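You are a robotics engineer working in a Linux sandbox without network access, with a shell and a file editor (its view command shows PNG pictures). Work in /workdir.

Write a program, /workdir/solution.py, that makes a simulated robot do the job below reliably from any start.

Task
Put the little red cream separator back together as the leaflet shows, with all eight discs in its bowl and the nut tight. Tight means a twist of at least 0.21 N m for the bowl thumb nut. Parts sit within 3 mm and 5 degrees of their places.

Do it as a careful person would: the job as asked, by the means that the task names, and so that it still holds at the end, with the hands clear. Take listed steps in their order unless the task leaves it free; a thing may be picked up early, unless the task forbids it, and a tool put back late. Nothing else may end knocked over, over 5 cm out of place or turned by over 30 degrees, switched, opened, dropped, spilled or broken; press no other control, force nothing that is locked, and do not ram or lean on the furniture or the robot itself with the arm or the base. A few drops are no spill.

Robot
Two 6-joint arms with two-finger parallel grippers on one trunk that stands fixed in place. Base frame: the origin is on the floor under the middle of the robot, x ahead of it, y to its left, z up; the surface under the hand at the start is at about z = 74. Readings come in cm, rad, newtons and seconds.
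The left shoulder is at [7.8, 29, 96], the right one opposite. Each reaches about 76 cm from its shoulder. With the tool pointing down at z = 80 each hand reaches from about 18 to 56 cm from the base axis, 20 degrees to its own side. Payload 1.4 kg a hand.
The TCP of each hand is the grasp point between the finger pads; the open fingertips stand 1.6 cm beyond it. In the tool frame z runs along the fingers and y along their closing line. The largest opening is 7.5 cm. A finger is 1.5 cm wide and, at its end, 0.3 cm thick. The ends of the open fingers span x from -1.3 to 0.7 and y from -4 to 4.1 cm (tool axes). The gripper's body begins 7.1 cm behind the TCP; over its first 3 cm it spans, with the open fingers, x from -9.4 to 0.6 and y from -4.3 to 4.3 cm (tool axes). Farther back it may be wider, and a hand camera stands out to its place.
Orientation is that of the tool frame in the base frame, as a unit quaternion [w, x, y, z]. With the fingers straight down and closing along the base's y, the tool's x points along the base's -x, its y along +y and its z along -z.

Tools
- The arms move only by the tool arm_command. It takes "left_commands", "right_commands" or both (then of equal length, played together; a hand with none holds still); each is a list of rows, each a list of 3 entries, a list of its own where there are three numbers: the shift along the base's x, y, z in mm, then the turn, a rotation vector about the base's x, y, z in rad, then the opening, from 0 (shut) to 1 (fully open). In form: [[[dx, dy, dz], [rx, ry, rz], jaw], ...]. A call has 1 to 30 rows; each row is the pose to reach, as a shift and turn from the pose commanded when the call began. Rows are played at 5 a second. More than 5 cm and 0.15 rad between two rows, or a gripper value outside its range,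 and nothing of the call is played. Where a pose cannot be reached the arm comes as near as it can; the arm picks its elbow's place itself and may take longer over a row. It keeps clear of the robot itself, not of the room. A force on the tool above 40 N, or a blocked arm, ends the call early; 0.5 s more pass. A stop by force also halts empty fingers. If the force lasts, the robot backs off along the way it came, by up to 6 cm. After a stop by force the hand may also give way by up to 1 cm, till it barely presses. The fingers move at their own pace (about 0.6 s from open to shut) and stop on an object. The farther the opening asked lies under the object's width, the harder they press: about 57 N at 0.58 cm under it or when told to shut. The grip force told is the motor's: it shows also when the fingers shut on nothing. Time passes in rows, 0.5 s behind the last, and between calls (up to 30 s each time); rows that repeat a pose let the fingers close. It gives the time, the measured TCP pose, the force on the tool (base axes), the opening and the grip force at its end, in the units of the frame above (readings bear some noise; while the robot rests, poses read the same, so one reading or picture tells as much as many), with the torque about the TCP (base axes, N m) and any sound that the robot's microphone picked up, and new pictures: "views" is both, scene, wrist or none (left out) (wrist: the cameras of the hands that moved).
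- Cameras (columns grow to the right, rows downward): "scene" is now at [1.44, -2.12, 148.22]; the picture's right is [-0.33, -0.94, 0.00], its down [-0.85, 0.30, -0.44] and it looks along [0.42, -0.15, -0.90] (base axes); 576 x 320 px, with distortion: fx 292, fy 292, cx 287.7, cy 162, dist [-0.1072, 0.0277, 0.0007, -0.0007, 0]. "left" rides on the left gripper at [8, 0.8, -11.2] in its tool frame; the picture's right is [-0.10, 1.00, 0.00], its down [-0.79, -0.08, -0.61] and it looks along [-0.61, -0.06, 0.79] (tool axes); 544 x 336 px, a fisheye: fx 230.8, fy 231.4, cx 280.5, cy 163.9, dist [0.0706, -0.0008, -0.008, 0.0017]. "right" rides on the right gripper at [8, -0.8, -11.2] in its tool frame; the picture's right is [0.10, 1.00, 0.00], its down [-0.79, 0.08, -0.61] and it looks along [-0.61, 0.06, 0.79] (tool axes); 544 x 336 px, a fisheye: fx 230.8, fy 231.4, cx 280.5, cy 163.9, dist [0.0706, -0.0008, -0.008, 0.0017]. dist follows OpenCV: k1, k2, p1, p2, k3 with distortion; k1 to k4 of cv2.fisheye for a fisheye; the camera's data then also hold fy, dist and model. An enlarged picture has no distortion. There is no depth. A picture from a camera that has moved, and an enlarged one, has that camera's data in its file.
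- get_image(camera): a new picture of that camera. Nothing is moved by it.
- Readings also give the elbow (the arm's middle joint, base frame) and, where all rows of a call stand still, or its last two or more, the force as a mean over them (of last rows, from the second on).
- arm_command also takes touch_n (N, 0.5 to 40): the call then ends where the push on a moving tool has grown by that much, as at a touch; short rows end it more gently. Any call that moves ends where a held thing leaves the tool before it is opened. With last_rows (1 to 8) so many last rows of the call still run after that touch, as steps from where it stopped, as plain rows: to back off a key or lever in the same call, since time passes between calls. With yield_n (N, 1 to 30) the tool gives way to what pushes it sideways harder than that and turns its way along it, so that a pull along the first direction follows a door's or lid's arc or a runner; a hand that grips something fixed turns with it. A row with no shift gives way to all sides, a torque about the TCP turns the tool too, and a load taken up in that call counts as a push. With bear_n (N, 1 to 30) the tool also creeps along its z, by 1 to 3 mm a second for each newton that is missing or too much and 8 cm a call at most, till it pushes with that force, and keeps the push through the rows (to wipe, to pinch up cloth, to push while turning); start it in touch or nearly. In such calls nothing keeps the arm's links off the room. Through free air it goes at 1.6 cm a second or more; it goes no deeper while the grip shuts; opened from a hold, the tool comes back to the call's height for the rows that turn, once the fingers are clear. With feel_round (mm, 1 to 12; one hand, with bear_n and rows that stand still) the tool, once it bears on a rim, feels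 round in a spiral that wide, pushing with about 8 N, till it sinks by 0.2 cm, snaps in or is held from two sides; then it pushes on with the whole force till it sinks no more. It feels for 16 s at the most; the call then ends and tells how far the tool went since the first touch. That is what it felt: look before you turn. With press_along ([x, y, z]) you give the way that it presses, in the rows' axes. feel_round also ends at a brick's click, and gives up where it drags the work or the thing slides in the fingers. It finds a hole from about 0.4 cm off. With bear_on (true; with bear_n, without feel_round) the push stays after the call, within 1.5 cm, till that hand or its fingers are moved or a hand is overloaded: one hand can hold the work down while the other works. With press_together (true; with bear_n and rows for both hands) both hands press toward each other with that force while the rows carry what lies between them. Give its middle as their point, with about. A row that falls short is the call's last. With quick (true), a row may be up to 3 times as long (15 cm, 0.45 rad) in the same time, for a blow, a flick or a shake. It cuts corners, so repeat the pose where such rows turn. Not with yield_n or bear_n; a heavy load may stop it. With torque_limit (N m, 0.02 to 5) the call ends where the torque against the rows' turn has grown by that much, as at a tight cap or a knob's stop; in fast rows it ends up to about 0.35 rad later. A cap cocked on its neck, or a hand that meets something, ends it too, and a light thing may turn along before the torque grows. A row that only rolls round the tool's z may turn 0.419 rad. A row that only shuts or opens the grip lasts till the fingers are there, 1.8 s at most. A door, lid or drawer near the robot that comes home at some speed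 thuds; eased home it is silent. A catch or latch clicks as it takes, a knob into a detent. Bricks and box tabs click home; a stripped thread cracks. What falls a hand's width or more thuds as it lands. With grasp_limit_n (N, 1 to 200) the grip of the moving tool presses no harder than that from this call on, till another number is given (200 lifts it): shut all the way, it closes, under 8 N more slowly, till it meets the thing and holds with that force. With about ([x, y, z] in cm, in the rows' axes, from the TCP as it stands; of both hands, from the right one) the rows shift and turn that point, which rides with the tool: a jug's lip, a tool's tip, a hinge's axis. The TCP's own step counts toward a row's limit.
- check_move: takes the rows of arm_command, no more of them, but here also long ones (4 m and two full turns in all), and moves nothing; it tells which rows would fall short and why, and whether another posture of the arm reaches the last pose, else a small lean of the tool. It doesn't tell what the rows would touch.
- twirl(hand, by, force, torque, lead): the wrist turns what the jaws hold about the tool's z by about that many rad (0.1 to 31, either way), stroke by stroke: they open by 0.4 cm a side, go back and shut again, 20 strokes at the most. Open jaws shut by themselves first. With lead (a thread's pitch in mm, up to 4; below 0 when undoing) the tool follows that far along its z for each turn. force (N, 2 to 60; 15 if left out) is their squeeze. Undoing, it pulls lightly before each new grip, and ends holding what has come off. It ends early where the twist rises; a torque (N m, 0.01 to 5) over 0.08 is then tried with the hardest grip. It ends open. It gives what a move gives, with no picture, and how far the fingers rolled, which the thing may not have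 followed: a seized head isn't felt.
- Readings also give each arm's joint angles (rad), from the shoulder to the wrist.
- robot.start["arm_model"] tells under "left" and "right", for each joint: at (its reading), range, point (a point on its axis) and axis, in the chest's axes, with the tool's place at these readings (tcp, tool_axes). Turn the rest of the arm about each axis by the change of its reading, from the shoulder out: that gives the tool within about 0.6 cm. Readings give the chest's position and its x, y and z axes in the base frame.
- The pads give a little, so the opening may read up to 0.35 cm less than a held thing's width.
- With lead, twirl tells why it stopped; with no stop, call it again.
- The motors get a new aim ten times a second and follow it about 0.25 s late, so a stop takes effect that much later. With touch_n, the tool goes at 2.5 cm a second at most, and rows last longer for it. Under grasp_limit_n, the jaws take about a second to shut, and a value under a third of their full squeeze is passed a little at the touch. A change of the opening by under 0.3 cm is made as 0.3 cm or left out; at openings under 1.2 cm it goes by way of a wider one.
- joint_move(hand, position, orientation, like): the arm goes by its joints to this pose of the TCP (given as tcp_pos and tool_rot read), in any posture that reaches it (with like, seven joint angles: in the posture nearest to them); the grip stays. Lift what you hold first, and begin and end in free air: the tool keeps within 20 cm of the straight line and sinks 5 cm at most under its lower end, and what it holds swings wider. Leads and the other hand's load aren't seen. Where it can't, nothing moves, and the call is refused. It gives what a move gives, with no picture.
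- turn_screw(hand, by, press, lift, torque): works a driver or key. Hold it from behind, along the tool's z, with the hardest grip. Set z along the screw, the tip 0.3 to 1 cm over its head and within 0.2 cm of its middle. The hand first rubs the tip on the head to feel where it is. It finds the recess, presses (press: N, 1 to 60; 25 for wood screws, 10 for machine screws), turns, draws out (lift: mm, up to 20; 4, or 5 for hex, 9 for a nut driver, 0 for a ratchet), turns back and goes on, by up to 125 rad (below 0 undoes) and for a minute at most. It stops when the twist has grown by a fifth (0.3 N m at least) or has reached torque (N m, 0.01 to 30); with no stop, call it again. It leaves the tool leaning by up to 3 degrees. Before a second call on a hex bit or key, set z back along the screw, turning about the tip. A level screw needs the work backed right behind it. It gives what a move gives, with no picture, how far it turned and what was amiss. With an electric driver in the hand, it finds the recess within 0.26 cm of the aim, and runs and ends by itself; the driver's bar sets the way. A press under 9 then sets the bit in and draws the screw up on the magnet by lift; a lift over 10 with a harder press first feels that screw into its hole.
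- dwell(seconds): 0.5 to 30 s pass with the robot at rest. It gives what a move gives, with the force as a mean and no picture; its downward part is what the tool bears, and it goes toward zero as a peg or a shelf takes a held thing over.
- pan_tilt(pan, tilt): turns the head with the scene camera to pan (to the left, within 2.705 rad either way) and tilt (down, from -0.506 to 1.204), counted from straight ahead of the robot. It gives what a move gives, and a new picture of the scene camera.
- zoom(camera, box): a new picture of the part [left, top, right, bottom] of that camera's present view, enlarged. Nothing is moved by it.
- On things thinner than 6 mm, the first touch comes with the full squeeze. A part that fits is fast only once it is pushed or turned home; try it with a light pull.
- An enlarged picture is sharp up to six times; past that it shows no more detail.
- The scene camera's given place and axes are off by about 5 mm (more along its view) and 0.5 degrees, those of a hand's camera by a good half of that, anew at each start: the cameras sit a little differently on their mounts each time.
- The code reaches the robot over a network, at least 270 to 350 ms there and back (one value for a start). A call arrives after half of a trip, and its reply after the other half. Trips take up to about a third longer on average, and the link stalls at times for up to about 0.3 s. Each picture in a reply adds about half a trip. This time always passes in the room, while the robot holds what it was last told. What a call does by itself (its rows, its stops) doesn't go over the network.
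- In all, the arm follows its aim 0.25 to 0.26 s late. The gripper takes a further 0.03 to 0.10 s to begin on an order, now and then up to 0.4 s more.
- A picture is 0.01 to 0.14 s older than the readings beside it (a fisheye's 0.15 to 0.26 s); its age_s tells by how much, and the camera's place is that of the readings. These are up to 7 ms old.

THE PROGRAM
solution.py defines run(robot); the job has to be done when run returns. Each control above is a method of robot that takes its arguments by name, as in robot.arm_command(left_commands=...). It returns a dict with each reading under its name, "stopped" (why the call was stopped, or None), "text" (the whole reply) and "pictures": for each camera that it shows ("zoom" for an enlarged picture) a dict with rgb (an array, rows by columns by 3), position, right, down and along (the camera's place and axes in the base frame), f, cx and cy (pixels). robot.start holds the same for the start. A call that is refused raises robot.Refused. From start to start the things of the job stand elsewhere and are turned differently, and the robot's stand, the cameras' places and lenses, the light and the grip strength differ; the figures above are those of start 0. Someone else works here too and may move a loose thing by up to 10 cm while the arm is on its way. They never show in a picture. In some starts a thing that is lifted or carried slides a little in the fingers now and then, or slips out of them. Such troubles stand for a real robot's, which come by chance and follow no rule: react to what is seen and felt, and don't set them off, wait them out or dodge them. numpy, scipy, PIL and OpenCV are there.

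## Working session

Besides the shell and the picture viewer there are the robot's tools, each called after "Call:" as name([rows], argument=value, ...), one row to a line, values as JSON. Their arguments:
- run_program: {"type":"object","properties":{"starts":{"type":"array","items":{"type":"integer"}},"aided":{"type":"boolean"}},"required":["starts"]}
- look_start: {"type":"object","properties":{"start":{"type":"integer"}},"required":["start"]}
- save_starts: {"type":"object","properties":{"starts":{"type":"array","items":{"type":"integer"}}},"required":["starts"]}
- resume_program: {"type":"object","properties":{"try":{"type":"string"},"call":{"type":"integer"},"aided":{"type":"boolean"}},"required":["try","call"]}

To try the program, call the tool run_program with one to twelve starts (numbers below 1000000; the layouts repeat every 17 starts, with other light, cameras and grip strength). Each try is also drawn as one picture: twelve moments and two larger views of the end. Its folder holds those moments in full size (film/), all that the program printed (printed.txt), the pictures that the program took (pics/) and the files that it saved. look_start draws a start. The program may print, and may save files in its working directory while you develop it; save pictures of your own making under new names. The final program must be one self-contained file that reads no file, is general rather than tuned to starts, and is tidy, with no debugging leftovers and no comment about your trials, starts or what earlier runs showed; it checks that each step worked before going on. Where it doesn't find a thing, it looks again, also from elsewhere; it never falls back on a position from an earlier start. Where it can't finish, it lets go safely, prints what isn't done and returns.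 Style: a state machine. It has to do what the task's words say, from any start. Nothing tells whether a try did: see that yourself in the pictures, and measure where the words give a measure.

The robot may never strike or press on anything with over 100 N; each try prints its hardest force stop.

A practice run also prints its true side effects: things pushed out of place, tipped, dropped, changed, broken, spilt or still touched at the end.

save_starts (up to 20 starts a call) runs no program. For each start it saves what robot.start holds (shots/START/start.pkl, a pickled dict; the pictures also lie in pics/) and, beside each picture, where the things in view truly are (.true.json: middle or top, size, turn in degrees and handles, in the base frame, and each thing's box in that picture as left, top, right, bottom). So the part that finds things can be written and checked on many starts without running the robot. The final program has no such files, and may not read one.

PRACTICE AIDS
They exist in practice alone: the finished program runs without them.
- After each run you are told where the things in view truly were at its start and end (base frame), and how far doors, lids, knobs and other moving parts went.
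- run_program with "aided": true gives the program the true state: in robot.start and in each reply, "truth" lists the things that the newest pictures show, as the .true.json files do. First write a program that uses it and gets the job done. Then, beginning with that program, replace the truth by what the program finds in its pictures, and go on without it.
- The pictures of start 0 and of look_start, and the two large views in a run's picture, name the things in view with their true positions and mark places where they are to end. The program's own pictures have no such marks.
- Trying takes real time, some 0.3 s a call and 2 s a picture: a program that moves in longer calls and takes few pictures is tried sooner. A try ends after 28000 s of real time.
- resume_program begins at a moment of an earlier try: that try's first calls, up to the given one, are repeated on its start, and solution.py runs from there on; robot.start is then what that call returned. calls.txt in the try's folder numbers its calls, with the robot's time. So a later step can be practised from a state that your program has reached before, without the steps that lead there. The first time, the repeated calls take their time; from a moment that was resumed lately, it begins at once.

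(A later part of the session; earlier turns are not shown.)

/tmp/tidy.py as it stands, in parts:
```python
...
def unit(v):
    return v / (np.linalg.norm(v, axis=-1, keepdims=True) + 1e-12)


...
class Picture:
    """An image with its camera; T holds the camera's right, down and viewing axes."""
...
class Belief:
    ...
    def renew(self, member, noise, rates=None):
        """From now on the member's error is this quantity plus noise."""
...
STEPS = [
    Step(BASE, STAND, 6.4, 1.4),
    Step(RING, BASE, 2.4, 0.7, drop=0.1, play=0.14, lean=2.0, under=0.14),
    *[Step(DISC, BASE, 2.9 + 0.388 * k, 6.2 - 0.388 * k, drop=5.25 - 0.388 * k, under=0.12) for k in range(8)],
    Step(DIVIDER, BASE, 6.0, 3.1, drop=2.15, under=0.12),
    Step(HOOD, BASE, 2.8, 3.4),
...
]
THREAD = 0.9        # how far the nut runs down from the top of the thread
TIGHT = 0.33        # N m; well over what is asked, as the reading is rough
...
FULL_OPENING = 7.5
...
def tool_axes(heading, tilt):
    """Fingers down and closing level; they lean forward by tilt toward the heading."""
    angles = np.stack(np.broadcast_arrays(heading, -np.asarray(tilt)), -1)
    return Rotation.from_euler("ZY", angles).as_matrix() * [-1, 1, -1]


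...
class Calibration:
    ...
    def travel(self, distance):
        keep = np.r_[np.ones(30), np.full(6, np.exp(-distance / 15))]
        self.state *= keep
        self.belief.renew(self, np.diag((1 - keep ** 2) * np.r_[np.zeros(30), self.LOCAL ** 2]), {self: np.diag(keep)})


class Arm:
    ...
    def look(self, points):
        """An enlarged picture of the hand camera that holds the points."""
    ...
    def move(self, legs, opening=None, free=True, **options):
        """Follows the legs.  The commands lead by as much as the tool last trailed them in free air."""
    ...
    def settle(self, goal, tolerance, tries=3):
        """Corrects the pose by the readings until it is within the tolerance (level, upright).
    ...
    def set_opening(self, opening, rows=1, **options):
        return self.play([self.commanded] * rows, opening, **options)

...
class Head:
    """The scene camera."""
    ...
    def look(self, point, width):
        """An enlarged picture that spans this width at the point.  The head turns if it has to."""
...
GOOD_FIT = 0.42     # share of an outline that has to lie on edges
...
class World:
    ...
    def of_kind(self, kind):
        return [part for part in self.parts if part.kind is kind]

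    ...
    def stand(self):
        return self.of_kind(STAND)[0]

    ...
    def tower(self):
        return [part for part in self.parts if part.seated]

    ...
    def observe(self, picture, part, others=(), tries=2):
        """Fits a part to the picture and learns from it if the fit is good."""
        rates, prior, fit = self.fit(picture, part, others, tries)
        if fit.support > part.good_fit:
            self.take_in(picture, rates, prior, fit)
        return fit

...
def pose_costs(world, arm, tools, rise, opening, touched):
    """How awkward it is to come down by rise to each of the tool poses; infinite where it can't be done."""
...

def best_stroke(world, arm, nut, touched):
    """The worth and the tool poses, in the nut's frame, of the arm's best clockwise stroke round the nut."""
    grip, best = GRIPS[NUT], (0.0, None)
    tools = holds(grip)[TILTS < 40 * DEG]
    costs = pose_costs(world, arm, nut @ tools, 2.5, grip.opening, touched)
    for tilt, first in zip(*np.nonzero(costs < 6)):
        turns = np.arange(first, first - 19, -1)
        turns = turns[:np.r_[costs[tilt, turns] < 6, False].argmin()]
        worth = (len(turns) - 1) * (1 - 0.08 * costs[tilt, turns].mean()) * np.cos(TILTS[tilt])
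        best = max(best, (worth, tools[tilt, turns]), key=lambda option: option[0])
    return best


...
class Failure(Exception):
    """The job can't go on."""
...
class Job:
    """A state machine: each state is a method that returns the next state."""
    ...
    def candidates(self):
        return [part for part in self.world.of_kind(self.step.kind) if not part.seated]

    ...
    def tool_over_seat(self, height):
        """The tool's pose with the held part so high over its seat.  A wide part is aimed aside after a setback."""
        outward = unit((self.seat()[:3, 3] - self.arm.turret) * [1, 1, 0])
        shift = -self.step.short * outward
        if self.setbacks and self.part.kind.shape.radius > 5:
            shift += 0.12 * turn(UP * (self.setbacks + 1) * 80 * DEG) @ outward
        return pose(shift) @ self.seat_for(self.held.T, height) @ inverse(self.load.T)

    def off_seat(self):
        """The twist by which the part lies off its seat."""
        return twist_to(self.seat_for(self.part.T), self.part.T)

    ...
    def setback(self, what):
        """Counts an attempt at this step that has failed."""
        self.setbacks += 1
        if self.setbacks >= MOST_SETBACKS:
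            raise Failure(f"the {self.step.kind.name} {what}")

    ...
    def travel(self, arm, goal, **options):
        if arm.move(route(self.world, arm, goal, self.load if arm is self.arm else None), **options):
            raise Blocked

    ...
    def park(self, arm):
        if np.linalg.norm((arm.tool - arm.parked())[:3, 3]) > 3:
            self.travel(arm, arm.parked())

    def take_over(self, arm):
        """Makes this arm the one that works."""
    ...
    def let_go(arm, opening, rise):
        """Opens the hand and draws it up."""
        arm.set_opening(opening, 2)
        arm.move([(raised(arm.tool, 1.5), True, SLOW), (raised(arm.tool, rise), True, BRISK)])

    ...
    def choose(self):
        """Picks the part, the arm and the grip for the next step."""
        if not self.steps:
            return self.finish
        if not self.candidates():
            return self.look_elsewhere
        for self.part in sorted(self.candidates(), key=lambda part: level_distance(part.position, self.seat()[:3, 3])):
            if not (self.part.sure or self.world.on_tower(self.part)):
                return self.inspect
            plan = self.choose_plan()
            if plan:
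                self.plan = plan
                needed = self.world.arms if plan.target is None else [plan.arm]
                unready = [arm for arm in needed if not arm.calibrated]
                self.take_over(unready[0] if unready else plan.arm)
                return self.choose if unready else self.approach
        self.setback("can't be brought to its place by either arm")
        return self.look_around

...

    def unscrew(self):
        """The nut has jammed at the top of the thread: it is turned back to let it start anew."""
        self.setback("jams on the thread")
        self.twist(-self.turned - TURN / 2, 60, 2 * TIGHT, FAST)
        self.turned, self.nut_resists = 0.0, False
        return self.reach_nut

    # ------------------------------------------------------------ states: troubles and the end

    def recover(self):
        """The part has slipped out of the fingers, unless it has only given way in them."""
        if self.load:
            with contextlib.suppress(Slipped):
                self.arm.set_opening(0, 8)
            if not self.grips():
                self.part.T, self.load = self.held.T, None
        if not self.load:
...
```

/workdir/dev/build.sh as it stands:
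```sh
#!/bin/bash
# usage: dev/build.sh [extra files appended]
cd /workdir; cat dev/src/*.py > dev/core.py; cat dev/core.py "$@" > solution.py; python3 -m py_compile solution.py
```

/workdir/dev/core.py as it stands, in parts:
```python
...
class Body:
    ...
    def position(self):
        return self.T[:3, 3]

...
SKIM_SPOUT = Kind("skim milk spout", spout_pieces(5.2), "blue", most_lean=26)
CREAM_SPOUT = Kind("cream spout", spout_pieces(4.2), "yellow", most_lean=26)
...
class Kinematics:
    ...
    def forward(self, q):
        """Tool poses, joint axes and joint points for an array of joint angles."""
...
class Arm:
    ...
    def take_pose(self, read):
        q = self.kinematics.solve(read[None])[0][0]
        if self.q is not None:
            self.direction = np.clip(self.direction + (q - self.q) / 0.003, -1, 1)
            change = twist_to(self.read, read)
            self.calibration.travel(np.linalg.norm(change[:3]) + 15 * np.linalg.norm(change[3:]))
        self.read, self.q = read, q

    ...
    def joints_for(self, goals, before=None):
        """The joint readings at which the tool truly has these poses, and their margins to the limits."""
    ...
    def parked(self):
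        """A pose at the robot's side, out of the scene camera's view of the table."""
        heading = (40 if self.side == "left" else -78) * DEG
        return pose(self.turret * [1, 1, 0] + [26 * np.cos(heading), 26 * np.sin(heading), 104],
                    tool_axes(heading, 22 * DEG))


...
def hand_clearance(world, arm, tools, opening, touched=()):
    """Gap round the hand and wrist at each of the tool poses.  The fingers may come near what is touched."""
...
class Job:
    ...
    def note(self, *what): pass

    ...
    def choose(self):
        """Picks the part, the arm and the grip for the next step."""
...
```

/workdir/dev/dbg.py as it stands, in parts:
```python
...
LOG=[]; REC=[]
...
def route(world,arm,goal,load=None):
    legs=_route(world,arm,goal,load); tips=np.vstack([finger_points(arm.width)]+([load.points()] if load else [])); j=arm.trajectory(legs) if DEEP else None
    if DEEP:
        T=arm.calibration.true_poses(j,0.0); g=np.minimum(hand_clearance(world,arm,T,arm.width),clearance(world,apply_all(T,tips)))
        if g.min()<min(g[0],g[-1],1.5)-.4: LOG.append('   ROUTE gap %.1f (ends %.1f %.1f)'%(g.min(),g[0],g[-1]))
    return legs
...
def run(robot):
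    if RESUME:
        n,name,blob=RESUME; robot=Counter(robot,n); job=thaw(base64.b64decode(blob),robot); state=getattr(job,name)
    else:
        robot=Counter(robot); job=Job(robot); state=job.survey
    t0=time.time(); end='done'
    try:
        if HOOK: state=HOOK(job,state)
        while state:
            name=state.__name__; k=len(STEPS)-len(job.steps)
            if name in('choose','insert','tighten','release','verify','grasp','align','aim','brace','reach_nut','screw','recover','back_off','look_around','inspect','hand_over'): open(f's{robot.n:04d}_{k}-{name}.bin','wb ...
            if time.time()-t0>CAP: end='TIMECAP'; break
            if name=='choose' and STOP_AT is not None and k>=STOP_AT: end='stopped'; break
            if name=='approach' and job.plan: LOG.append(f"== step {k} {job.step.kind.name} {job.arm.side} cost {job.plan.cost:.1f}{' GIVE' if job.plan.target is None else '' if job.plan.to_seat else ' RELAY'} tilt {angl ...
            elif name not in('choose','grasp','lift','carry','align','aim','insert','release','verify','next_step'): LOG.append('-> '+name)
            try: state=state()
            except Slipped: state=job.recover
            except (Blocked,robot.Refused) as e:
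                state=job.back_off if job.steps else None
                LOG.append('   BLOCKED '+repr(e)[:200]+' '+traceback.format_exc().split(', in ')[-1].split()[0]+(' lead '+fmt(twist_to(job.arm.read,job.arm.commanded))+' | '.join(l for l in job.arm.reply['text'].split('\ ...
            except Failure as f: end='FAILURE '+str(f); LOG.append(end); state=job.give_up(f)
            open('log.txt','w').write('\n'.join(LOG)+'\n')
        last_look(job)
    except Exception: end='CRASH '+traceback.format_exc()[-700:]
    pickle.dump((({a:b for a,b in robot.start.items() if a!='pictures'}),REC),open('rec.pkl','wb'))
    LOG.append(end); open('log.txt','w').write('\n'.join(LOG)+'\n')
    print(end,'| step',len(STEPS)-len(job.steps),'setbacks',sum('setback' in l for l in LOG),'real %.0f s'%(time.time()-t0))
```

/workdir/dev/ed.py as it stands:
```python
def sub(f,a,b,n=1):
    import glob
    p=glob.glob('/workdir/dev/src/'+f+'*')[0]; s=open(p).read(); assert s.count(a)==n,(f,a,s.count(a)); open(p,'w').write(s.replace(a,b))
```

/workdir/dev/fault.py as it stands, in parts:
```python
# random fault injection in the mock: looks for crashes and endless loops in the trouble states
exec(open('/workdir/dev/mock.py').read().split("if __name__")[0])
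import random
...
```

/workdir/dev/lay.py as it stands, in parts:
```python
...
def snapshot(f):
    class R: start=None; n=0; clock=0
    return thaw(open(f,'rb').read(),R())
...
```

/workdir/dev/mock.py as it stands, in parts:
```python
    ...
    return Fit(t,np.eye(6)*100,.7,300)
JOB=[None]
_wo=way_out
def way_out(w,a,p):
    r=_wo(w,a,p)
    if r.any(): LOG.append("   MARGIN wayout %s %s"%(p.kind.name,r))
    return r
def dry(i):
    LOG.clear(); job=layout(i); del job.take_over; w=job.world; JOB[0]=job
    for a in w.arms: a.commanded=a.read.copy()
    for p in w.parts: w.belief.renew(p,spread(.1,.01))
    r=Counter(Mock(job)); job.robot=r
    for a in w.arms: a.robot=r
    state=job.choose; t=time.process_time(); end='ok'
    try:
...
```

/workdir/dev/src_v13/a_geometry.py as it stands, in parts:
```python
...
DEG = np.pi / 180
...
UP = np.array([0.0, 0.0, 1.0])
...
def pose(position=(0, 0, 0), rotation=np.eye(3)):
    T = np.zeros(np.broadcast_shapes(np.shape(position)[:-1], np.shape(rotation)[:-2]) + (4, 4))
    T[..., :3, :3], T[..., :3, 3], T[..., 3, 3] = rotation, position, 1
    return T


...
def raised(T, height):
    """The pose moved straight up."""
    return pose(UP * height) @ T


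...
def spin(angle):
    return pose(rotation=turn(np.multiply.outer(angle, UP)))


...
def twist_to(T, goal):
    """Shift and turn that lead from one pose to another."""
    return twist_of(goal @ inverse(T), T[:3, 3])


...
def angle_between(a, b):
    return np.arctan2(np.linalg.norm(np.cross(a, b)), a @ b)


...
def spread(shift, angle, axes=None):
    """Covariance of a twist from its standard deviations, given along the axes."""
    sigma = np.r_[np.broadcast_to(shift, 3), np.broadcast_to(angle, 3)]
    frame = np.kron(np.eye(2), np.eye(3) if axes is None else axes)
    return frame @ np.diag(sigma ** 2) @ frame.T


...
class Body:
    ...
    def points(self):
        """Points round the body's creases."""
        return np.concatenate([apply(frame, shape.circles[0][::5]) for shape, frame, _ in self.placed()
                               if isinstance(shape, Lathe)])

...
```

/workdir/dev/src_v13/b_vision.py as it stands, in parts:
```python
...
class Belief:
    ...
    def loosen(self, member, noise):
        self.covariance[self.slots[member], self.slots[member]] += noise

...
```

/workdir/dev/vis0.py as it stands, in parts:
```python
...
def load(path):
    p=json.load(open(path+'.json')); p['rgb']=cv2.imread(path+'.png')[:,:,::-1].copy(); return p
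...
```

```bash
cd /workdir/dev; sed -n '/    def loosen/,/^$/p;/    def renew/,/^$/p' src/b_vision.py src/a_geometry.py; python3 - <<'EOF'
exec(open('/workdir/dev/ed.py').read())
sub('c','''THREAD = 0.9 ''','''TUBE = np.array([9.8, 0, 1.39])     # where the fingers close round a spout's tube to turn it
TUBE_OPENING = 1.95                 # and how far, to leave it loose between them
THREAD = 0.9 ''')
sub('f','''def best_stroke(world''','''def best_turn(world, spout, target):
    """The arm and the tool pose, in the spout's frame, that best close round its tube at the target; or None."""
    tools = pose(TUBE, tool_axes(np.pi, np.arange(45, 81, 5) * DEG))
    best = np.inf, None
    for arm in world.arms:
        costs = pose_costs(world, arm, target @ tools, 3.5, FULL_OPENING, [spout])
        best = min(best, (costs.min(), (arm, tools[costs.argmin()])), key=lambda option: option[0])
    return best[1]


def best_stroke(world''')
sub('g','''        if not self.steps:
            return self.finish
        if not self.candidates():''','''        if self.world.tower[-1].kind is STEPS[-1].kind:
            return self.check_spouts
        if not self.candidates():''')
sub('g','''    # ------------------------------------------------------------ states: troubles and the end
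''','''    # ------------------------------------------------------------ states: the spouts' last check

    def check_spouts(self):
        """The later parts may have dragged a spout round; the scene camera shows where the tubes point."""
        world = self.world
        self.park(self.arm)
        picture = world.head.look(world.stand.position + UP * 10, 40)
        fit = world.observe(picture, world.stand, tries=3)
        self.note("stand", fit)
        for step in (step for step in STEPS if step.bearing is not None):
            self.steps, (self.part,) = [step], world.of_kind(step.kind)
            world.belief.loosen(self.part, spread(0.05, np.array([0.2, 0.2, 6]) * DEG))
            fit = world.observe(picture, self.part, tries=5)
            self.note("spout", picture, fit, self.off_seat())
            if abs(self.off_seat()[5]) > step.lean * DEG:
                self.setback("is turned out of its place")
                return self.turn_spout
        self.steps = []
        return self.finish

    def turn_spout(self):
        """The fingers close round the tube where it belongs, without gripping it, and so push it there."""
        world, part = self.world, self.part

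        def target():
            return part.T @ spin(np.clip(-self.off_seat()[5], -10 * DEG, 10 * DEG))

        best = best_turn(world, part, target())
        if not best:
            raise Failure(f"the {part.kind.name} is turned out of its place, and no hand gets at it")
        arm, hold = best
        self.note("turn", arm.side, angle_between(hold[:3, 2], -UP) / DEG)
        self.take_over(arm)
        self.travel(arm, raised(target() @ hold, 3.5), opening=FULL_OPENING)
        picture = arm.look(part.points())
        fits = [world.observe(picture, mark, tries=3) for mark in (world.stand, part)]
        self.note("hover", picture, fits, self.off_seat())
        if max(fit.support for fit in fits) > GOOD_FIT:
            arm.move([(target() @ hold, True, 0.7)], free=False)
            arm.settle(target() @ hold, (0.08, 0.3))
            self.note("at grip", twist_to(target() @ hold, arm.tool))
            arm.set_opening(TUBE_OPENING, 2)
            self.note("closed", arm.width, twist_to(target() @ hold, arm.tool))
            part.T = target()
            self.let_go(arm, FULL_OPENING, 4.0)
        return self.check_spouts

    # ------------------------------------------------------------ states: troubles and the end
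''')
EOF
cat lay.py | head -40; cat tidy.py
```

```text
    def renew(self, member, noise, rates=None):
        """From now on the member's error is this quantity plus noise."""
        if member not in self.slots:
            self.slots[member] = slice(len(self.covariance), len(self.covariance) + len(noise))
            self.covariance = np.pad(self.covariance, (0, len(noise)))
        slot = self.slots[member]
        change = np.eye(len(self.covariance))
        change[slot] = self.matrix(rates) if rates else 0
        self.covariance = change @ self.covariance @ change.T
        self.covariance[slot, slot] += noise

    def loosen(self, member, noise):
        self.covariance[self.slots[member], self.slots[member]] += noise

import json,pickle,glob,sys
exec(open('/workdir/dev/core.py').read()); exec(open('/workdir/dev/dbg.py').read())
K={k.name:k for k in KINDS}; K['separator stand']=STAND
def snapshot(f):
    class R: start=None; n=0; clock=0
    return thaw(open(f,'rb').read(),R())
REL={BASE:[(8.5,13)],RING:[(9,21.5)],DIVIDER:[(1.2,21.5)],DISC:[(x,y) for x in(-14,-6.5) for y in(13.5,21.5,29.5,37.5)],SKIM_SPOUT:[(-12.5,-15)],CREAM_SPOUT:[(-.5,-15)],FLOAT:[(10,-13)],PLUG:[(9.5,-22)],NUT:[(1.2,36.5)],HOOD:[(7.5,39)],CHAMBER:[(-15,-37)],TANK:[(4,-37)]}
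def layout(i):
    d={}
    for c in ['scene','left','right']:
        for t in json.load(open(f'/workdir/shots/{i}/pics/000_{c}.true.json'))['things']: d[t['name']]=t
    class R: start=pickle.load(open(f'/workdir/shots/{i}/start.pkl','rb')); n=0; clock=0
    job=Job(R); w=job.world; st=d['separator stand']; S=pose((*st['centre'][:2],MAT))@spin((st['yaw']+90)*DEG)
    w.parts=[Part(STAND,S@spin(np.pi))]; w.stand.seated=True; w.leaflet=Body(LEAFLET,w.stand.T)
    for k,ps in REL.items():
        for p in ps:
            T=S@pose((*p,k.rest))@spin(-90*DEG)
            if k in(HOOD,CHAMBER,TANK,BASE) and k.name in d: T[:2,3]=d[k.name]['centre'][:2]
            w.parts.append(Part(k,T))
            if k.holder: w.put_in_holder(w.parts[-1])
    for p in w.parts: p.sure=True
    for a in w.arms: a.calibrated=True; a.take_pose(a.parked())
    job.take_over=lambda a:setattr(job,'arm',a)
    return job
# builds the final solution.py (or argv[1]) from dev/src without the notes; reports leftovers
import glob,re,ast,sys
src=''.join(open(f).read() for f in sorted(glob.glob('/workdir/dev/src/*.py')))
src=src.replace('    def note(self, *what): pass\n\n','')
src=re.sub(r'(?m)^ *self\.note\(.*\)\n','',src)
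out=sys.argv[1] if len(sys.argv)>1 else '/workdir/solution.py'
open(out,'w').write(src); tree=ast.parse(src)
assert 'note' not in src.replace('denote','')
for i,l in enumerate(src.split('\n'),1):
    if len(l)>120: print('long',i,len(l))
for f in ast.walk(tree):
    if isinstance(f,ast.FunctionDef):
        names=[n for n in ast.walk(f) if isinstance(n,ast.Name)]
        st={n.id for n in names if isinstance(n.ctx,ast.Store)}|{a.arg for a in f.args.args}; ld=[n.id for n in names if isinstance(n.ctx,ast.Load)]
        un=st-set(ld)-{'_','self'}
        if un: print('unused in',f.name,un)
defs=[n.name for n in ast.walk(tree) if isinstance(n,(ast.FunctionDef,ast.ClassDef))]+[t.id for n in tree.body if isinstance(n,ast.Assign) for x in n.targets for t in ast.walk(x) if isinstance(t,ast.Name)]+[a.asname or a.name for n in tree.body if isinstance(n,(ast.Import,ast.ImportFrom)) for a in n.names]
for d in defs:
    if not d.startswith('__') and d!='run' and len(re.findall(r'\b'+d+r'\b',src))<2: print('never used',d)
at={n.attr for n in ast.walk(tree) if isinstance(n,ast.Attribute) and isinstance(n.ctx,ast.Store)}-{n.attr for n in ast.walk(tree) if isinstance(n,ast.Attribute) and isinstance(n.ctx,ast.Load)}
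print('attrs only stored',at,'| lines',src.count('\n'))
```

```bash
cd /workdir/dev; python3 - <<'EOF'
exec(open('/workdir/dev/ed.py').read())
sub('f','''    tools = pose(TUBE, tool_axes(np.pi, np.arange(45, 81, 5) * DEG))
''','''    tools = pose(TUBE, tool_axes(np.pi, np.arange(55, 86, 5) * DEG))
''')
sub('f','''        costs = pose_costs(world, arm, target @ tools, 3.5, FULL_OPENING, [spout])
''','''        costs = sum(pose_costs(world, arm, raised(target @ tools, height), 2.0, FULL_OPENING, [spout])
                    for height in (0, 4))
''')
sub('g','''        fit = world.observe(picture, world.stand, tries=3)
        self.note("stand", fit)
''','''        world.observe(picture, world.stand, tries=3)
''')
sub('g','''            if abs(self.off_seat()[5]) > step.lean * DEG:
                self.setback("is turned''','''            if fit.support > GOOD_FIT and abs(self.off_seat()[5]) > step.lean * DEG:
                self.setback("is turned''')
EOF
sed -i "s/'inspect','hand_over'): open/'inspect','hand_over','check_spouts','turn_spout'): open/" dbg.py
cd ..; dev/build.sh dev/dbg.py; cd dev; cat > t83.py <<'EOF'
import sys,re
exec(open('/workdir/dev/t44.py').read().split("CASES=")[0])
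seen=set()
for run in sorted(glob.glob('/workdir/runs/03[267]_*'),reverse=True):
    f=sorted(glob.glob(run+'/s*_19-choose.bin')); L=int(run.split('start')[1])%17
    if not f or L in seen: continue
    seen.add(L); job=snapshot(f[-1]); w=job.world; out=[]
    for k in (SKIM_SPOUT,CREAM_SPOUT):
        p=w.of_kind(k)[0]; b=best_turn(w,p,p.T)
        if not b: out.append('NONE'); continue
        a,h=b; a.take_pose(a.parked()); a.width=7.5; T=p.T@h; LOG.clear(); route(w,a,raised(T,3.5))
        a.take_pose(a.kinematics.forward(a.joints_for(raised(T,4)[None])[0])[0][0]); route(w,a,a.parked())
        out.append('%s tilt %.0f cost %.1f gap %s margin %.2f %s'%(a.side,angle_between(h[:3,2],-UP)/DEG,pose_costs(w,a,T[None],3.5,7.5,[p])[0],hand_clearance(w,a,np.array([T,raised(T,4)]),7.5,[p]).round(1),a.joints_for(T[None])[1][0],LOG))
    print(L,w.stand.position[:2].round(0),' | '.join(out))
EOF
python3 t83.py
```

```text
16 [51. -5.] left tilt 55 cost 0.7 gap [1.8 1.8] margin 0.99 [] | right tilt 55 cost 1.3 gap [1.7 1.7] margin 0.83 []
14 [ 52. -15.] left tilt 55 cost 0.3 gap [1.8 1.8] margin 1.23 [] | right tilt 55 cost 2.1 gap [1.8 1.8] margin 0.70 []
13 [46. -5.] left tilt 55 cost 0.6 gap [1.9 1.9] margin 0.82 [] | right tilt 55 cost 1.2 gap [2. 2.] margin 0.71 []
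11 [50. -1.] left tilt 55 cost 0.8 gap [1.9 1.9] margin 0.87 [] | right tilt 55 cost 1.0 gap [1.9 1.9] margin 0.94 []
9 [ 41. -20.] left tilt 55 cost 0.0 gap [1.9 1.9] margin 1.01 [] | right tilt 55 cost 3.0 gap [1.7 1.7] margin 0.60 []
8 [ 40. -15.] left tilt 55 cost 0.0 gap [1.8 1.8] margin 0.85 [] | right tilt 55 cost 2.3 gap [1.8 1.8] margin 0.66 []
7 [ 45. -19.] left tilt 55 cost 0.1 gap [1.9 1.9] margin 1.20 [] | right tilt 55 cost 2.6 gap [1.9 1.9] margin 0.66 []
6 [ 47. -20.] left tilt 55 cost 0.1 gap [1.8 1.8] margin 1.19 [] | right tilt 55 cost 2.8 gap [1.8 1.8] margin 0.62 []
3 [ 41. -18.] left tilt 55 cost 0.0 gap [2. 2.] margin 0.95 [] | right tilt 55 cost 2.9 gap [1.9 1.9] margin 0.59 []
2 [ 45. -11.] left tilt 55 cost 0.2 gap [2.1 2.1] margin 0.86 [] | right tilt 55 cost 1.6 gap [1.9 1.9] margin 0.69 []
1 [50. -0.] left tilt 55 cost 0.7 gap [2. 2.] margin 0.76 [] | right tilt 55 cost 1.1 gap [2. 2.] margin 0.89 []
0 [ 42. -11.] left tilt 55 cost 0.1 gap [2.1 2.1] margin 0.70 [] | right tilt 55 cost 1.7 gap [1.9 1.9] margin 0.55 []
12 [41. -9.] left tilt 55 cost 0.1 gap [1.9 1.9] margin 0.71 [] | right tilt 55 cost 1.7 gap [1.8 1.8] margin 0.58 []
10 [ 41. -15.] left tilt 55 cost 0.1 gap [1.9 1.9] margin 0.90 [] | right tilt 55 cost 2.3 gap [1.9 1.9] margin 0.58 []
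5 [ 44. -11.] left tilt 55 cost 0.3 gap [1.8 1.8] margin 0.83 [] | right tilt 55 cost 1.8 gap [1.8 1.8] margin 0.73 []
4 [ 47. -10.] left tilt 55 cost 0.3 gap [2.1 2.1] margin 0.89 [] | right tilt 55 cost 1.5 gap [2. 2.] margin 0.78 []
15 [ 46. -22.] left tilt 55 cost 0.1 gap [1.8 1.8] margin 1.28 [] | right tilt 55 cost 3.0 gap [1.8 1.8] margin 0.60 []
```

```bash
cd /workdir/dev; cat fault.py | head -50; cat > x14.py <<'EOF'

_insert=Job.insert; _sits=Job.sits; _next=Job.next_step; ST=set()
def injected(job):
    if not job.robot.start.get('truth') or job.part.seated: return 0
    p=job.world.stand.position; S={(40,-17.5):(6,-5),(49.7,-.8):(-7,0),(51,-5):(0,14),(46,-20):(3.5,-4)}
    b,c=S[min(S,key=lambda k:np.hypot(*(p[:2]-k)))]
    return b if job.part.kind is SKIM_SPOUT else c if job.part.kind is CREAM_SPOUT else 0
def insert(job):
    if injected(job):
        LOG.append('TEST turned by %s degrees'%injected(job)); job.load.T=job.load.T@spin(-injected(job)*DEG); job.arm.settle(job.tool_over_seat(1.5),(.07,.35))
    return _insert(job)
def sits(job):
    if injected(job): job.part.T=job.part.T@spin(-job.off_seat()[5])
    return _sits(job)
Job.insert=insert; Job.sits=sits
def HOOK(job,state):
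    if job.robot.start.get('truth'): job.steps=STEPS[13:]
    return state
EOF
python3 - <<'EOF'
s=open('/workdir/dev/mock.py').read()
if 'def head_look' not in s:
    s=s.replace("JOB=[None]\n","""JOB=[None]
def head_look(s,point,width):
    eye=np.array([1.4,-2,148.]); z=unit(point-eye); x=unit(np.cross(z,UP)); p=Picture(dict(rgb=np.zeros((320,576,3),np.uint8),position=eye,right=x,down=np.cross(z,x),along=z,f=900,cx=288,cy=160))
    s.camera=p.T; p.source=s; s.belief.renew(s,spread(.5,.01)); return p
Head.look=head_look
_check=Job.check_spouts
def check_spouts(job):
    if not hasattr(job,'dragged'):
        job.dragged=True
        for k,a in ((SKIM_SPOUT,-6),(CREAM_SPOUT,14)): p=job.world.of_kind(k)[0]; p.T=p.T@spin(a*DEG)
    return _check(job)
Job.check_spouts=check_spouts
""")
    open('/workdir/dev/mock.py','w').write(s)
EOF
cd ..; dev/build.sh dev/dbg.py; cd dev; OMP_NUM_THREADS=1 timeout 200 python3 mock.py 3 1 2>&1 | tail -25; tail -22 /tmp/mock/log3.txt | cut -c1-150; python3 tidy.py /tmp/tidy.py
```

```text
# random fault injection in the mock: looks for crashes and endless loops in the trouble states
exec(open('/workdir/dev/mock.py').read().split("if __name__")[0])
import random
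DEEP=False
def faulty(seed):
    rnd=random.Random(seed); LOG.clear(); job=layout(seed%17); del job.take_over; w=job.world; JOB[0]=job
    for a in w.arms: a.commanded=a.read.copy()
    for p in w.parts: w.belief.renew(p,spread(.1,.01))
    job.steps=[s for s in STEPS if s.kind in(BASE,HOOD,NUT,SKIM_SPOUT)]
    m=Mock(job); m.turn=30; r=Counter(m); job.robot=r; r.start=m.start
    for a in w.arms: a.robot=r
    cmd=m.arm_command; P=.04 if seed%2 else .1
    def arm_command(**k):
        x=rnd.random()
        if x<P/4: raise Refused('no')
        rep=cmd(**k); side='left' if 'left_commands' in k else 'right'
        if x<P/2: rep['stopped']='force'
        elif x<P and m.jaw0(k) and not w.bracing.keys()&{a for a in w.arms if a.side==side}: rep['stopped']='the held thing left the tool'; m.w[side]=rep[side+'_width']=0
        return rep
    m.jaw0=lambda k:(k.get('left_commands') or k.get('right_commands'))[-1][2]==0
    m.arm_command=arm_command
    real=match
    globals()['match']=lambda *a,**k:(real(*a,**k) if r.n not in blind else Fit(np.zeros(6),np.eye(6),.1,300))
    blind={n+d for n in rnd.sample(range(600),20) for d in range(rnd.choice((1,1,4)))}
    class Hd:
        def look(s,c,wd): return w.arms[0].look_round()
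    w.head=Hd(); home={p.kind:p.T.copy() for p in w.parts}
    def find_in(pics,c,reach):
        if rnd.random()<.8: return False
        for k in w.missing():
            p=Part(k,home[k].copy()); w.parts.append(p); w.belief.renew(p,spread(.1,.01))
        return True
    w.find_in=find_in; w.find_tower=lambda:rnd.random()<.7
    state=job.choose; seen=set(); end='ok'; n=0
    try:
        while state and n<400:
            n+=1; seen.add(state.__name__); LOG.append(state.__name__)
            try: state=state()
            except Slipped: state=job.recover
            except (Blocked,Refused): state=job.back_off if job.steps else None
            except Failure as f: end='fail'; state=job.give_up(f)
    except Exception: end=traceback.format_exc()[-900:]
    globals()['match']=real
    open(f'fault{seed}.txt','w').write('\n'.join(LOG))
    return seed,end,n,sorted(seen-{'choose','approach','grasp','lift','carry','align','aim','insert','release','verify','next_step'})
if __name__=='__main__':
    os.chdir('/tmp/mock'); import multiprocessing as mp
    for r in mp.Pool(2).imap(faulty,[int(a) for a in sys.argv[1:]]): print(*r,flush=True)
3 ok clock 971 calls 411 pics 86 cpu 16 [188 382s] brace left 85.00 [197 403s] stroke right 19 5.00 [388 903s] setback is turned out of its place [397 930s] setback is turned out of its place [404 951s] setback is turned out of its place
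1 ok clock 1077 calls 477 pics 86 cpu 15 MARGIN -0.02 [185 379s] brace left 85.00 [193 396s] stroke right 10 30.00 MARGIN -0.02 [456 1017s] setback is turned out of its place [463 1036s] setback is turned out of its place [470 1056s] setback is turned out of its place
  [388 903s] spout fit(0.70/300 [0. 0. 0.] [0. 0. 0.]) [0. 0. 0.] [ 0.  0. -6.]
  [388 903s] setback is turned out of its place
  [388 903s] turn left 55.00
  [391 912s] hover fit(0.70/300 [0. 0. 0.] [0. 0. 0.]) fit(0.70/300 [0. 0. 0.] [0. 0. 0.]) [0. 0. 0.] [ 0.  0. -6.]
  [392 915s] at grip [-0.   -0.01 -0.  ] [-0.  0. -0.]
  [393 916s] closed 1.95 [-0.   -0.01 -0.  ] [-0.  0. -0.] F[0 0 0] g0
  [397 930s] spout fit(0.70/300 [0. 0. 0.] [0. 0. 0.]) [ 0. -0.  0.] [ 0.  0. -0.]
  [397 930s] spout fit(0.70/300 [0. 0. 0.] [0. 0. 0.]) [0. 0. 0.] [-0. -0. 14.]
  [397 930s] setback is turned out of its place
  [397 930s] turn right 55.00
  [399 937s] hover fit(0.70/300 [0. 0. 0.] [0. 0. 0.]) fit(0.70/300 [0. 0. 0.] [0. 0. 0.]) [0. 0. 0.] [-0. -0. 14.]
  [400 940s] at grip [ 0.  0. -0.] [0. 0. 0.]
  [401 941s] closed 1.95 [ 0.  0. -0.] [0. 0. 0.] F[0 0 0] g0
  [404 951s] spout fit(0.70/300 [0. 0. 0.] [0. 0. 0.]) [ 0. -0.  0.] [ 0.  0. -0.]
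  [404 951s] spout fit(0.70/300 [0. 0. 0.] [0. 0. 0.]) [0. 0. 0.] [-0. -0.  4.]
  [404 951s] setback is turned out of its place
  [404 951s] turn right 55.00
  [406 957s] hover fit(0.70/300 [0. 0. 0.] [0. 0. 0.]) fit(0.70/300 [0. 0. 0.] [0. 0. 0.]) [0. 0. 0.] [-0. -0.  4.]
  [407 960s] at grip [ 0.   -0.   -0.01] [0. 0. 0.]
  [408 962s] closed 1.95 [ 0.   -0.   -0.01] [0. 0. 0.] F[0 0 0] g0
  [411 971s] spout fit(0.70/300 [0. 0. 0.] [0. 0. 0.]) [ 0. -0.  0.] [ 0.  0. -0.]
  [411 971s] spout fit(0.70/300 [0. 0. 0.] [0. 0. 0.]) [0. 0. 0.] [ 0. -0.  0.]
unused in outline {'eye'}
unused in hides {'eye'}
attrs only stored set() | lines 2738
```

```bash
cd /workdir; dev/build.sh dev/dbg.py dev/x14.py; python3 -c "import solution"
```

```text
(no output)
```

Call:
run_program(starts=[105,109,103,118], aided=true)

```text
start 105: the program ran to its end; ended at 493 s after 194 calls; force stops 0; side effects: none; picture: runs/039_start105/film.png
truly, at the start (base frame, cm): separator stand middle [40.0, -17.5, 79.4], turned -89.0 degrees; bowl base middle [48.3, -4.3, 80.0], turned -89.0 degrees; bowl ring middle [48.7, 4.2, 76.1], turned -89.0 degrees; cone disc middle [25.8, -4.2, 76.7], turned -89.0 degrees; cone disc middle [25.7, 3.8, 76.7], turned -89.0 degrees; cone disc middle [25.6, 11.8, 76.7], turned -89.0 degrees; cone disc middle [25.5, 19.8, 76.7], turned -89.0 degrees; cone disc middle [33.3, -4.1, 76.7], turned -89.0 degrees; cone disc middle [33.2, 3.9, 76.7], turned -89.0 degrees; cone disc middle [33.1, 11.9, 76.7], turned -89.0 degrees; cone disc middle [33.0, 19.9, 76.7], turned -89.0 degrees; dividing disc middle [40.9, 4.1, 77.2], turned -89.0 degrees; bowl hood middle [54.4, 20.7, 77.8], turned -180.0 degrees; skim milk spout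 middle [27.7, -35.7, 77.5], turned -89.0 degrees; cream spout middle [39.7, -35.5, 77.0], turned -89.0 degrees; float chamber middle [27.5, -56.8, 77.0], turned -104.0 degrees
truly, at the end (base frame, cm): separator stand middle [40.0, -17.5, 79.4], turned -89.0 degrees; bowl base middle [48.3, -4.3, 80.0], turned -89.0 degrees; bowl ring middle [48.7, 4.2, 76.1], turned -89.0 degrees; cone disc middle [25.8, -4.2, 76.7], turned -89.0 degrees; cone disc middle [25.7, 3.8, 76.7], turned -89.0 degrees; cone disc middle [25.6, 11.8, 76.7], turned -89.0 degrees; cone disc middle [33.3, -4.1, 76.7], turned -89.0 degrees; cone disc middle [33.2, 3.9, 76.7], turned -89.0 degrees; cone disc middle [33.1, 11.9, 76.7], turned -89.0 degrees; cone disc middle [33.0, 19.9, 76.7], turned -89.0 degrees; dividing disc middle [40.9, 4.1, 77.2], turned -89.0 degrees; bowl hood middle [54.4, 20.7, 77.8], turned -180.0 degrees; skim milk spout middle [38.5, -14.9, 85.8], turned 122.0 degrees; cream spout middle [38.6, -20.1, 89.8], turned -122.0 degrees; float chamber middle [40.3, -17.4, 93.3], turned -33.0 degrees; milk tank middle [40.2, -17.3, 99.1], turned -33.0 degrees
done | step 19 setbacks 8 real 943 s

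start 109: the program ran to its end; ended at 363 s after 154 calls; force stops 0; side effects: none; picture: runs/039_start109/film.png
truly, at the start (base frame, cm): separator stand middle [46.0, -20.0, 79.4], turned -90.0 degrees; bowl base middle [57.4, -7.0, 79.8], turned -94.0 degrees; bowl ring middle [55.0, 1.5, 76.1], turned -90.0 degrees; cone disc middle [32.0, -6.5, 76.7], turned -90.0 degrees; cone disc middle [32.0, 1.5, 76.7], turned -90.0 degrees; cone disc middle [32.0, 9.5, 76.7], turned -90.0 degrees; cone disc middle [32.0, 17.5, 76.7], turned -90.0 degrees; cone disc middle [39.5, -6.5, 76.7], turned -90.0 degrees; cone disc middle [39.5, 1.5, 76.7], turned -90.0 degrees; cone disc middle [39.5, 9.5, 76.7], turned -90.0 degrees; cone disc middle [39.5, 17.5, 76.7], turned -90.0 degrees; dividing disc middle [47.2, 1.5, 77.2], turned -90.0 degrees; bowl hood middle [56.5, 12.2, 77.9], turned 117.0 degrees; skim milk spout middle [33.5, -38.1, 77.5], turned -90.0 degrees; cream spout middle [45.5, -38.1, 77.0], turned -90.0 degrees; float chamber middle [32.0, -65.7, 77.0], turned 152.0 degrees
truly, at the end (base frame, cm): separator stand middle [46.0, -20.0, 79.4], turned -90.0 degrees; bowl base middle [57.4, -7.0, 79.8], turned -94.0 degrees; bowl ring middle [55.0, 1.5, 76.1], turned -90.0 degrees; cone disc middle [32.0, -6.5, 76.7], turned -90.0 degrees; cone disc middle [32.0, 1.5, 76.7], turned -90.0 degrees; cone disc middle [32.0, 9.5, 76.7], turned -90.0 degrees; cone disc middle [32.0, 17.5, 76.7], turned -90.0 degrees; cone disc middle [39.5, -6.5, 76.7], turned -90.0 degrees; cone disc middle [39.5, 1.5, 76.7], turned -90.0 degrees; cone disc middle [39.5, 9.5, 76.7], turned -90.0 degrees; cone disc middle [39.5, 17.5,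 76.7], turned -90.0 degrees; dividing disc middle [47.2, 1.5, 77.2], turned -90.0 degrees; bowl hood middle [56.5, 12.2, 77.9], turned 117.0 degrees; skim milk spout middle [44.4, -17.4, 85.8], turned 122.0 degrees; cream spout middle [44.5, -22.5, 89.8], turned -123.0 degrees; float chamber middle [46.1, -19.9, 93.3], turned -139.0 degrees
done | step 19 setbacks 2 real 695 s

start 103: the program ran to its end; ended at 421 s after 169 calls; force stops 0; side effects: none; picture: runs/039_start103/film.png
truly, at the start (base frame, cm): separator stand middle [49.7, -0.8, 79.4], turned -89.0 degrees; bowl base middle [57.9, 12.4, 80.0], turned -89.0 degrees; bowl ring middle [58.3, 20.9, 76.1], turned -89.0 degrees; cone disc middle [35.4, 12.5, 76.7], turned -89.0 degrees; cone disc middle [35.3, 20.5, 76.7], turned -89.0 degrees; cone disc middle [35.1, 28.5, 76.7], turned -89.0 degrees; cone disc middle [35.0, 36.5, 76.7], turned -89.0 degrees; cone disc middle [42.9, 12.6, 76.7], turned -89.0 degrees; cone disc middle [42.8, 20.6, 76.7], turned -89.0 degrees; cone disc middle [42.6, 28.6, 76.7], turned -89.0 degrees; cone disc middle [42.5, 36.6, 76.7], turned -89.0 degrees; dividing disc middle [50.5, 20.8, 77.2], turned -89.0 degrees; bowl hood middle [58.5, 33.4, 77.9], turned -79.0 degrees; skim milk spout middle [37.5, -19.0, 77.5], turned -89.0 degrees; cream spout middle [49.5, -18.8, 77.0], turned -89.0 degrees; float chamber middle [34.0, -43.7, 77.0], turned 33.0 degrees
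truly, at the end (base frame, cm): separator stand middle [49.7, -0.8, 79.4], turned -89.0 degrees; bowl base middle [57.9, 12.4, 80.0], turned -89.0 degrees; bowl ring middle [58.3, 20.9, 76.1], turned -89.0 degrees; cone disc middle [35.4, 12.5, 76.7], turned -89.0 degrees; cone disc middle [35.3, 20.5, 76.7], turned -89.0 degrees; cone disc middle [35.1, 28.5, 76.7], turned -89.0 degrees; cone disc middle [35.0, 36.5, 76.7], turned -89.0 degrees; cone disc middle [42.9, 12.6, 76.7], turned -89.0 degrees; cone disc middle [42.8, 20.6, 76.7], turned -89.0 degrees; cone disc middle [42.6, 28.6, 76.7], turned -89.0 degrees; cone disc middle [42.5, 36.6, 76.7], turned -89.0 degrees; dividing disc middle [50.5, 20.8, 77.2], turned -89.0 degrees; bowl hood middle [58.5, 33.4, 77.9], turned -79.0 degrees; skim milk spout middle [48.1, 1.9, 85.8], turned 120.0 degrees; cream spout middle [48.0, -3.4, 89.8], turned -120.0 degrees; float chamber middle [49.5, -0.6, 93.3], turned 103.0 degrees
done | step 19 setbacks 5 real 845 s

start 118: the program ran to its end; ended at 375 s after 148 calls; force stops 0; side effects: none; picture: runs/039_start118/film.png
truly, at the start (base frame, cm): separator stand middle [51.0, -5.0, 79.4], turned -90.0 degrees; bowl base middle [55.2, 7.8, 79.8], turned -126.0 degrees; bowl ring middle [60.0, 16.5, 76.1], turned -90.0 degrees; cone disc middle [37.0, 8.5, 76.7], turned -90.0 degrees; cone disc middle [37.0, 16.5, 76.7], turned -90.0 degrees; cone disc middle [37.0, 24.5, 76.7], turned -90.0 degrees; cone disc middle [37.0, 32.5, 76.7], turned -90.0 degrees; cone disc middle [44.5, 8.5, 76.7], turned -90.0 degrees; cone disc middle [44.5, 16.5, 76.7], turned -90.0 degrees; cone disc middle [44.5, 24.5, 76.7], turned -90.0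 degrees; cone disc middle [44.5, 32.5, 76.7], turned -90.0 degrees; dividing disc middle [52.2, 16.5, 77.2], turned -90.0 degrees; bowl hood middle [65.9, 28.6, 77.8], turned -150.0 degrees; skim milk spout middle [38.5, -23.1, 77.5], turned -90.0 degrees; cream spout middle [50.5, -23.1, 77.0], turned -90.0 degrees; float chamber middle [36.2, -42.8, 77.0], turned -25.0 degrees
truly, at the end (base frame, cm): separator stand middle [51.0, -5.0, 79.4], turned -90.0 degrees; bowl base middle [55.2, 7.8, 79.8], turned -126.0 degrees; bowl ring middle [60.0, 16.5, 76.1], turned -90.0 degrees; cone disc middle [37.0, 8.5, 76.7], turned -90.0 degrees; cone disc middle [37.0, 16.5, 76.7], turned -90.0 degrees; cone disc middle [37.0, 24.5, 76.7], turned -90.0 degrees; cone disc middle [37.0, 32.5, 76.7], turned -90.0 degrees; cone disc middle [44.5, 8.5, 76.7], turned -90.0 degrees; cone disc middle [44.5, 16.5, 76.7], turned -90.0 degrees; cone disc middle [44.5, 24.5, 76.7], turned -90.0 degrees; cone disc middle [44.5, 32.5, 76.7], turned -90.0 degrees; dividing disc middle [52.2, 16.5, 77.2], turned -90.0 degrees; bowl hood middle [65.9, 28.6, 77.8], turned -150.0 degrees; skim milk spout middle [49.4, -2.3, 85.8], turned 120.0 degrees; cream spout middle [49.3, -7.6, 89.8], turned -120.0 degrees; float chamber middle [50.9, -4.9, 93.3], turned 38.0 degrees
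done | step 19 setbacks 3 real 753 s
```

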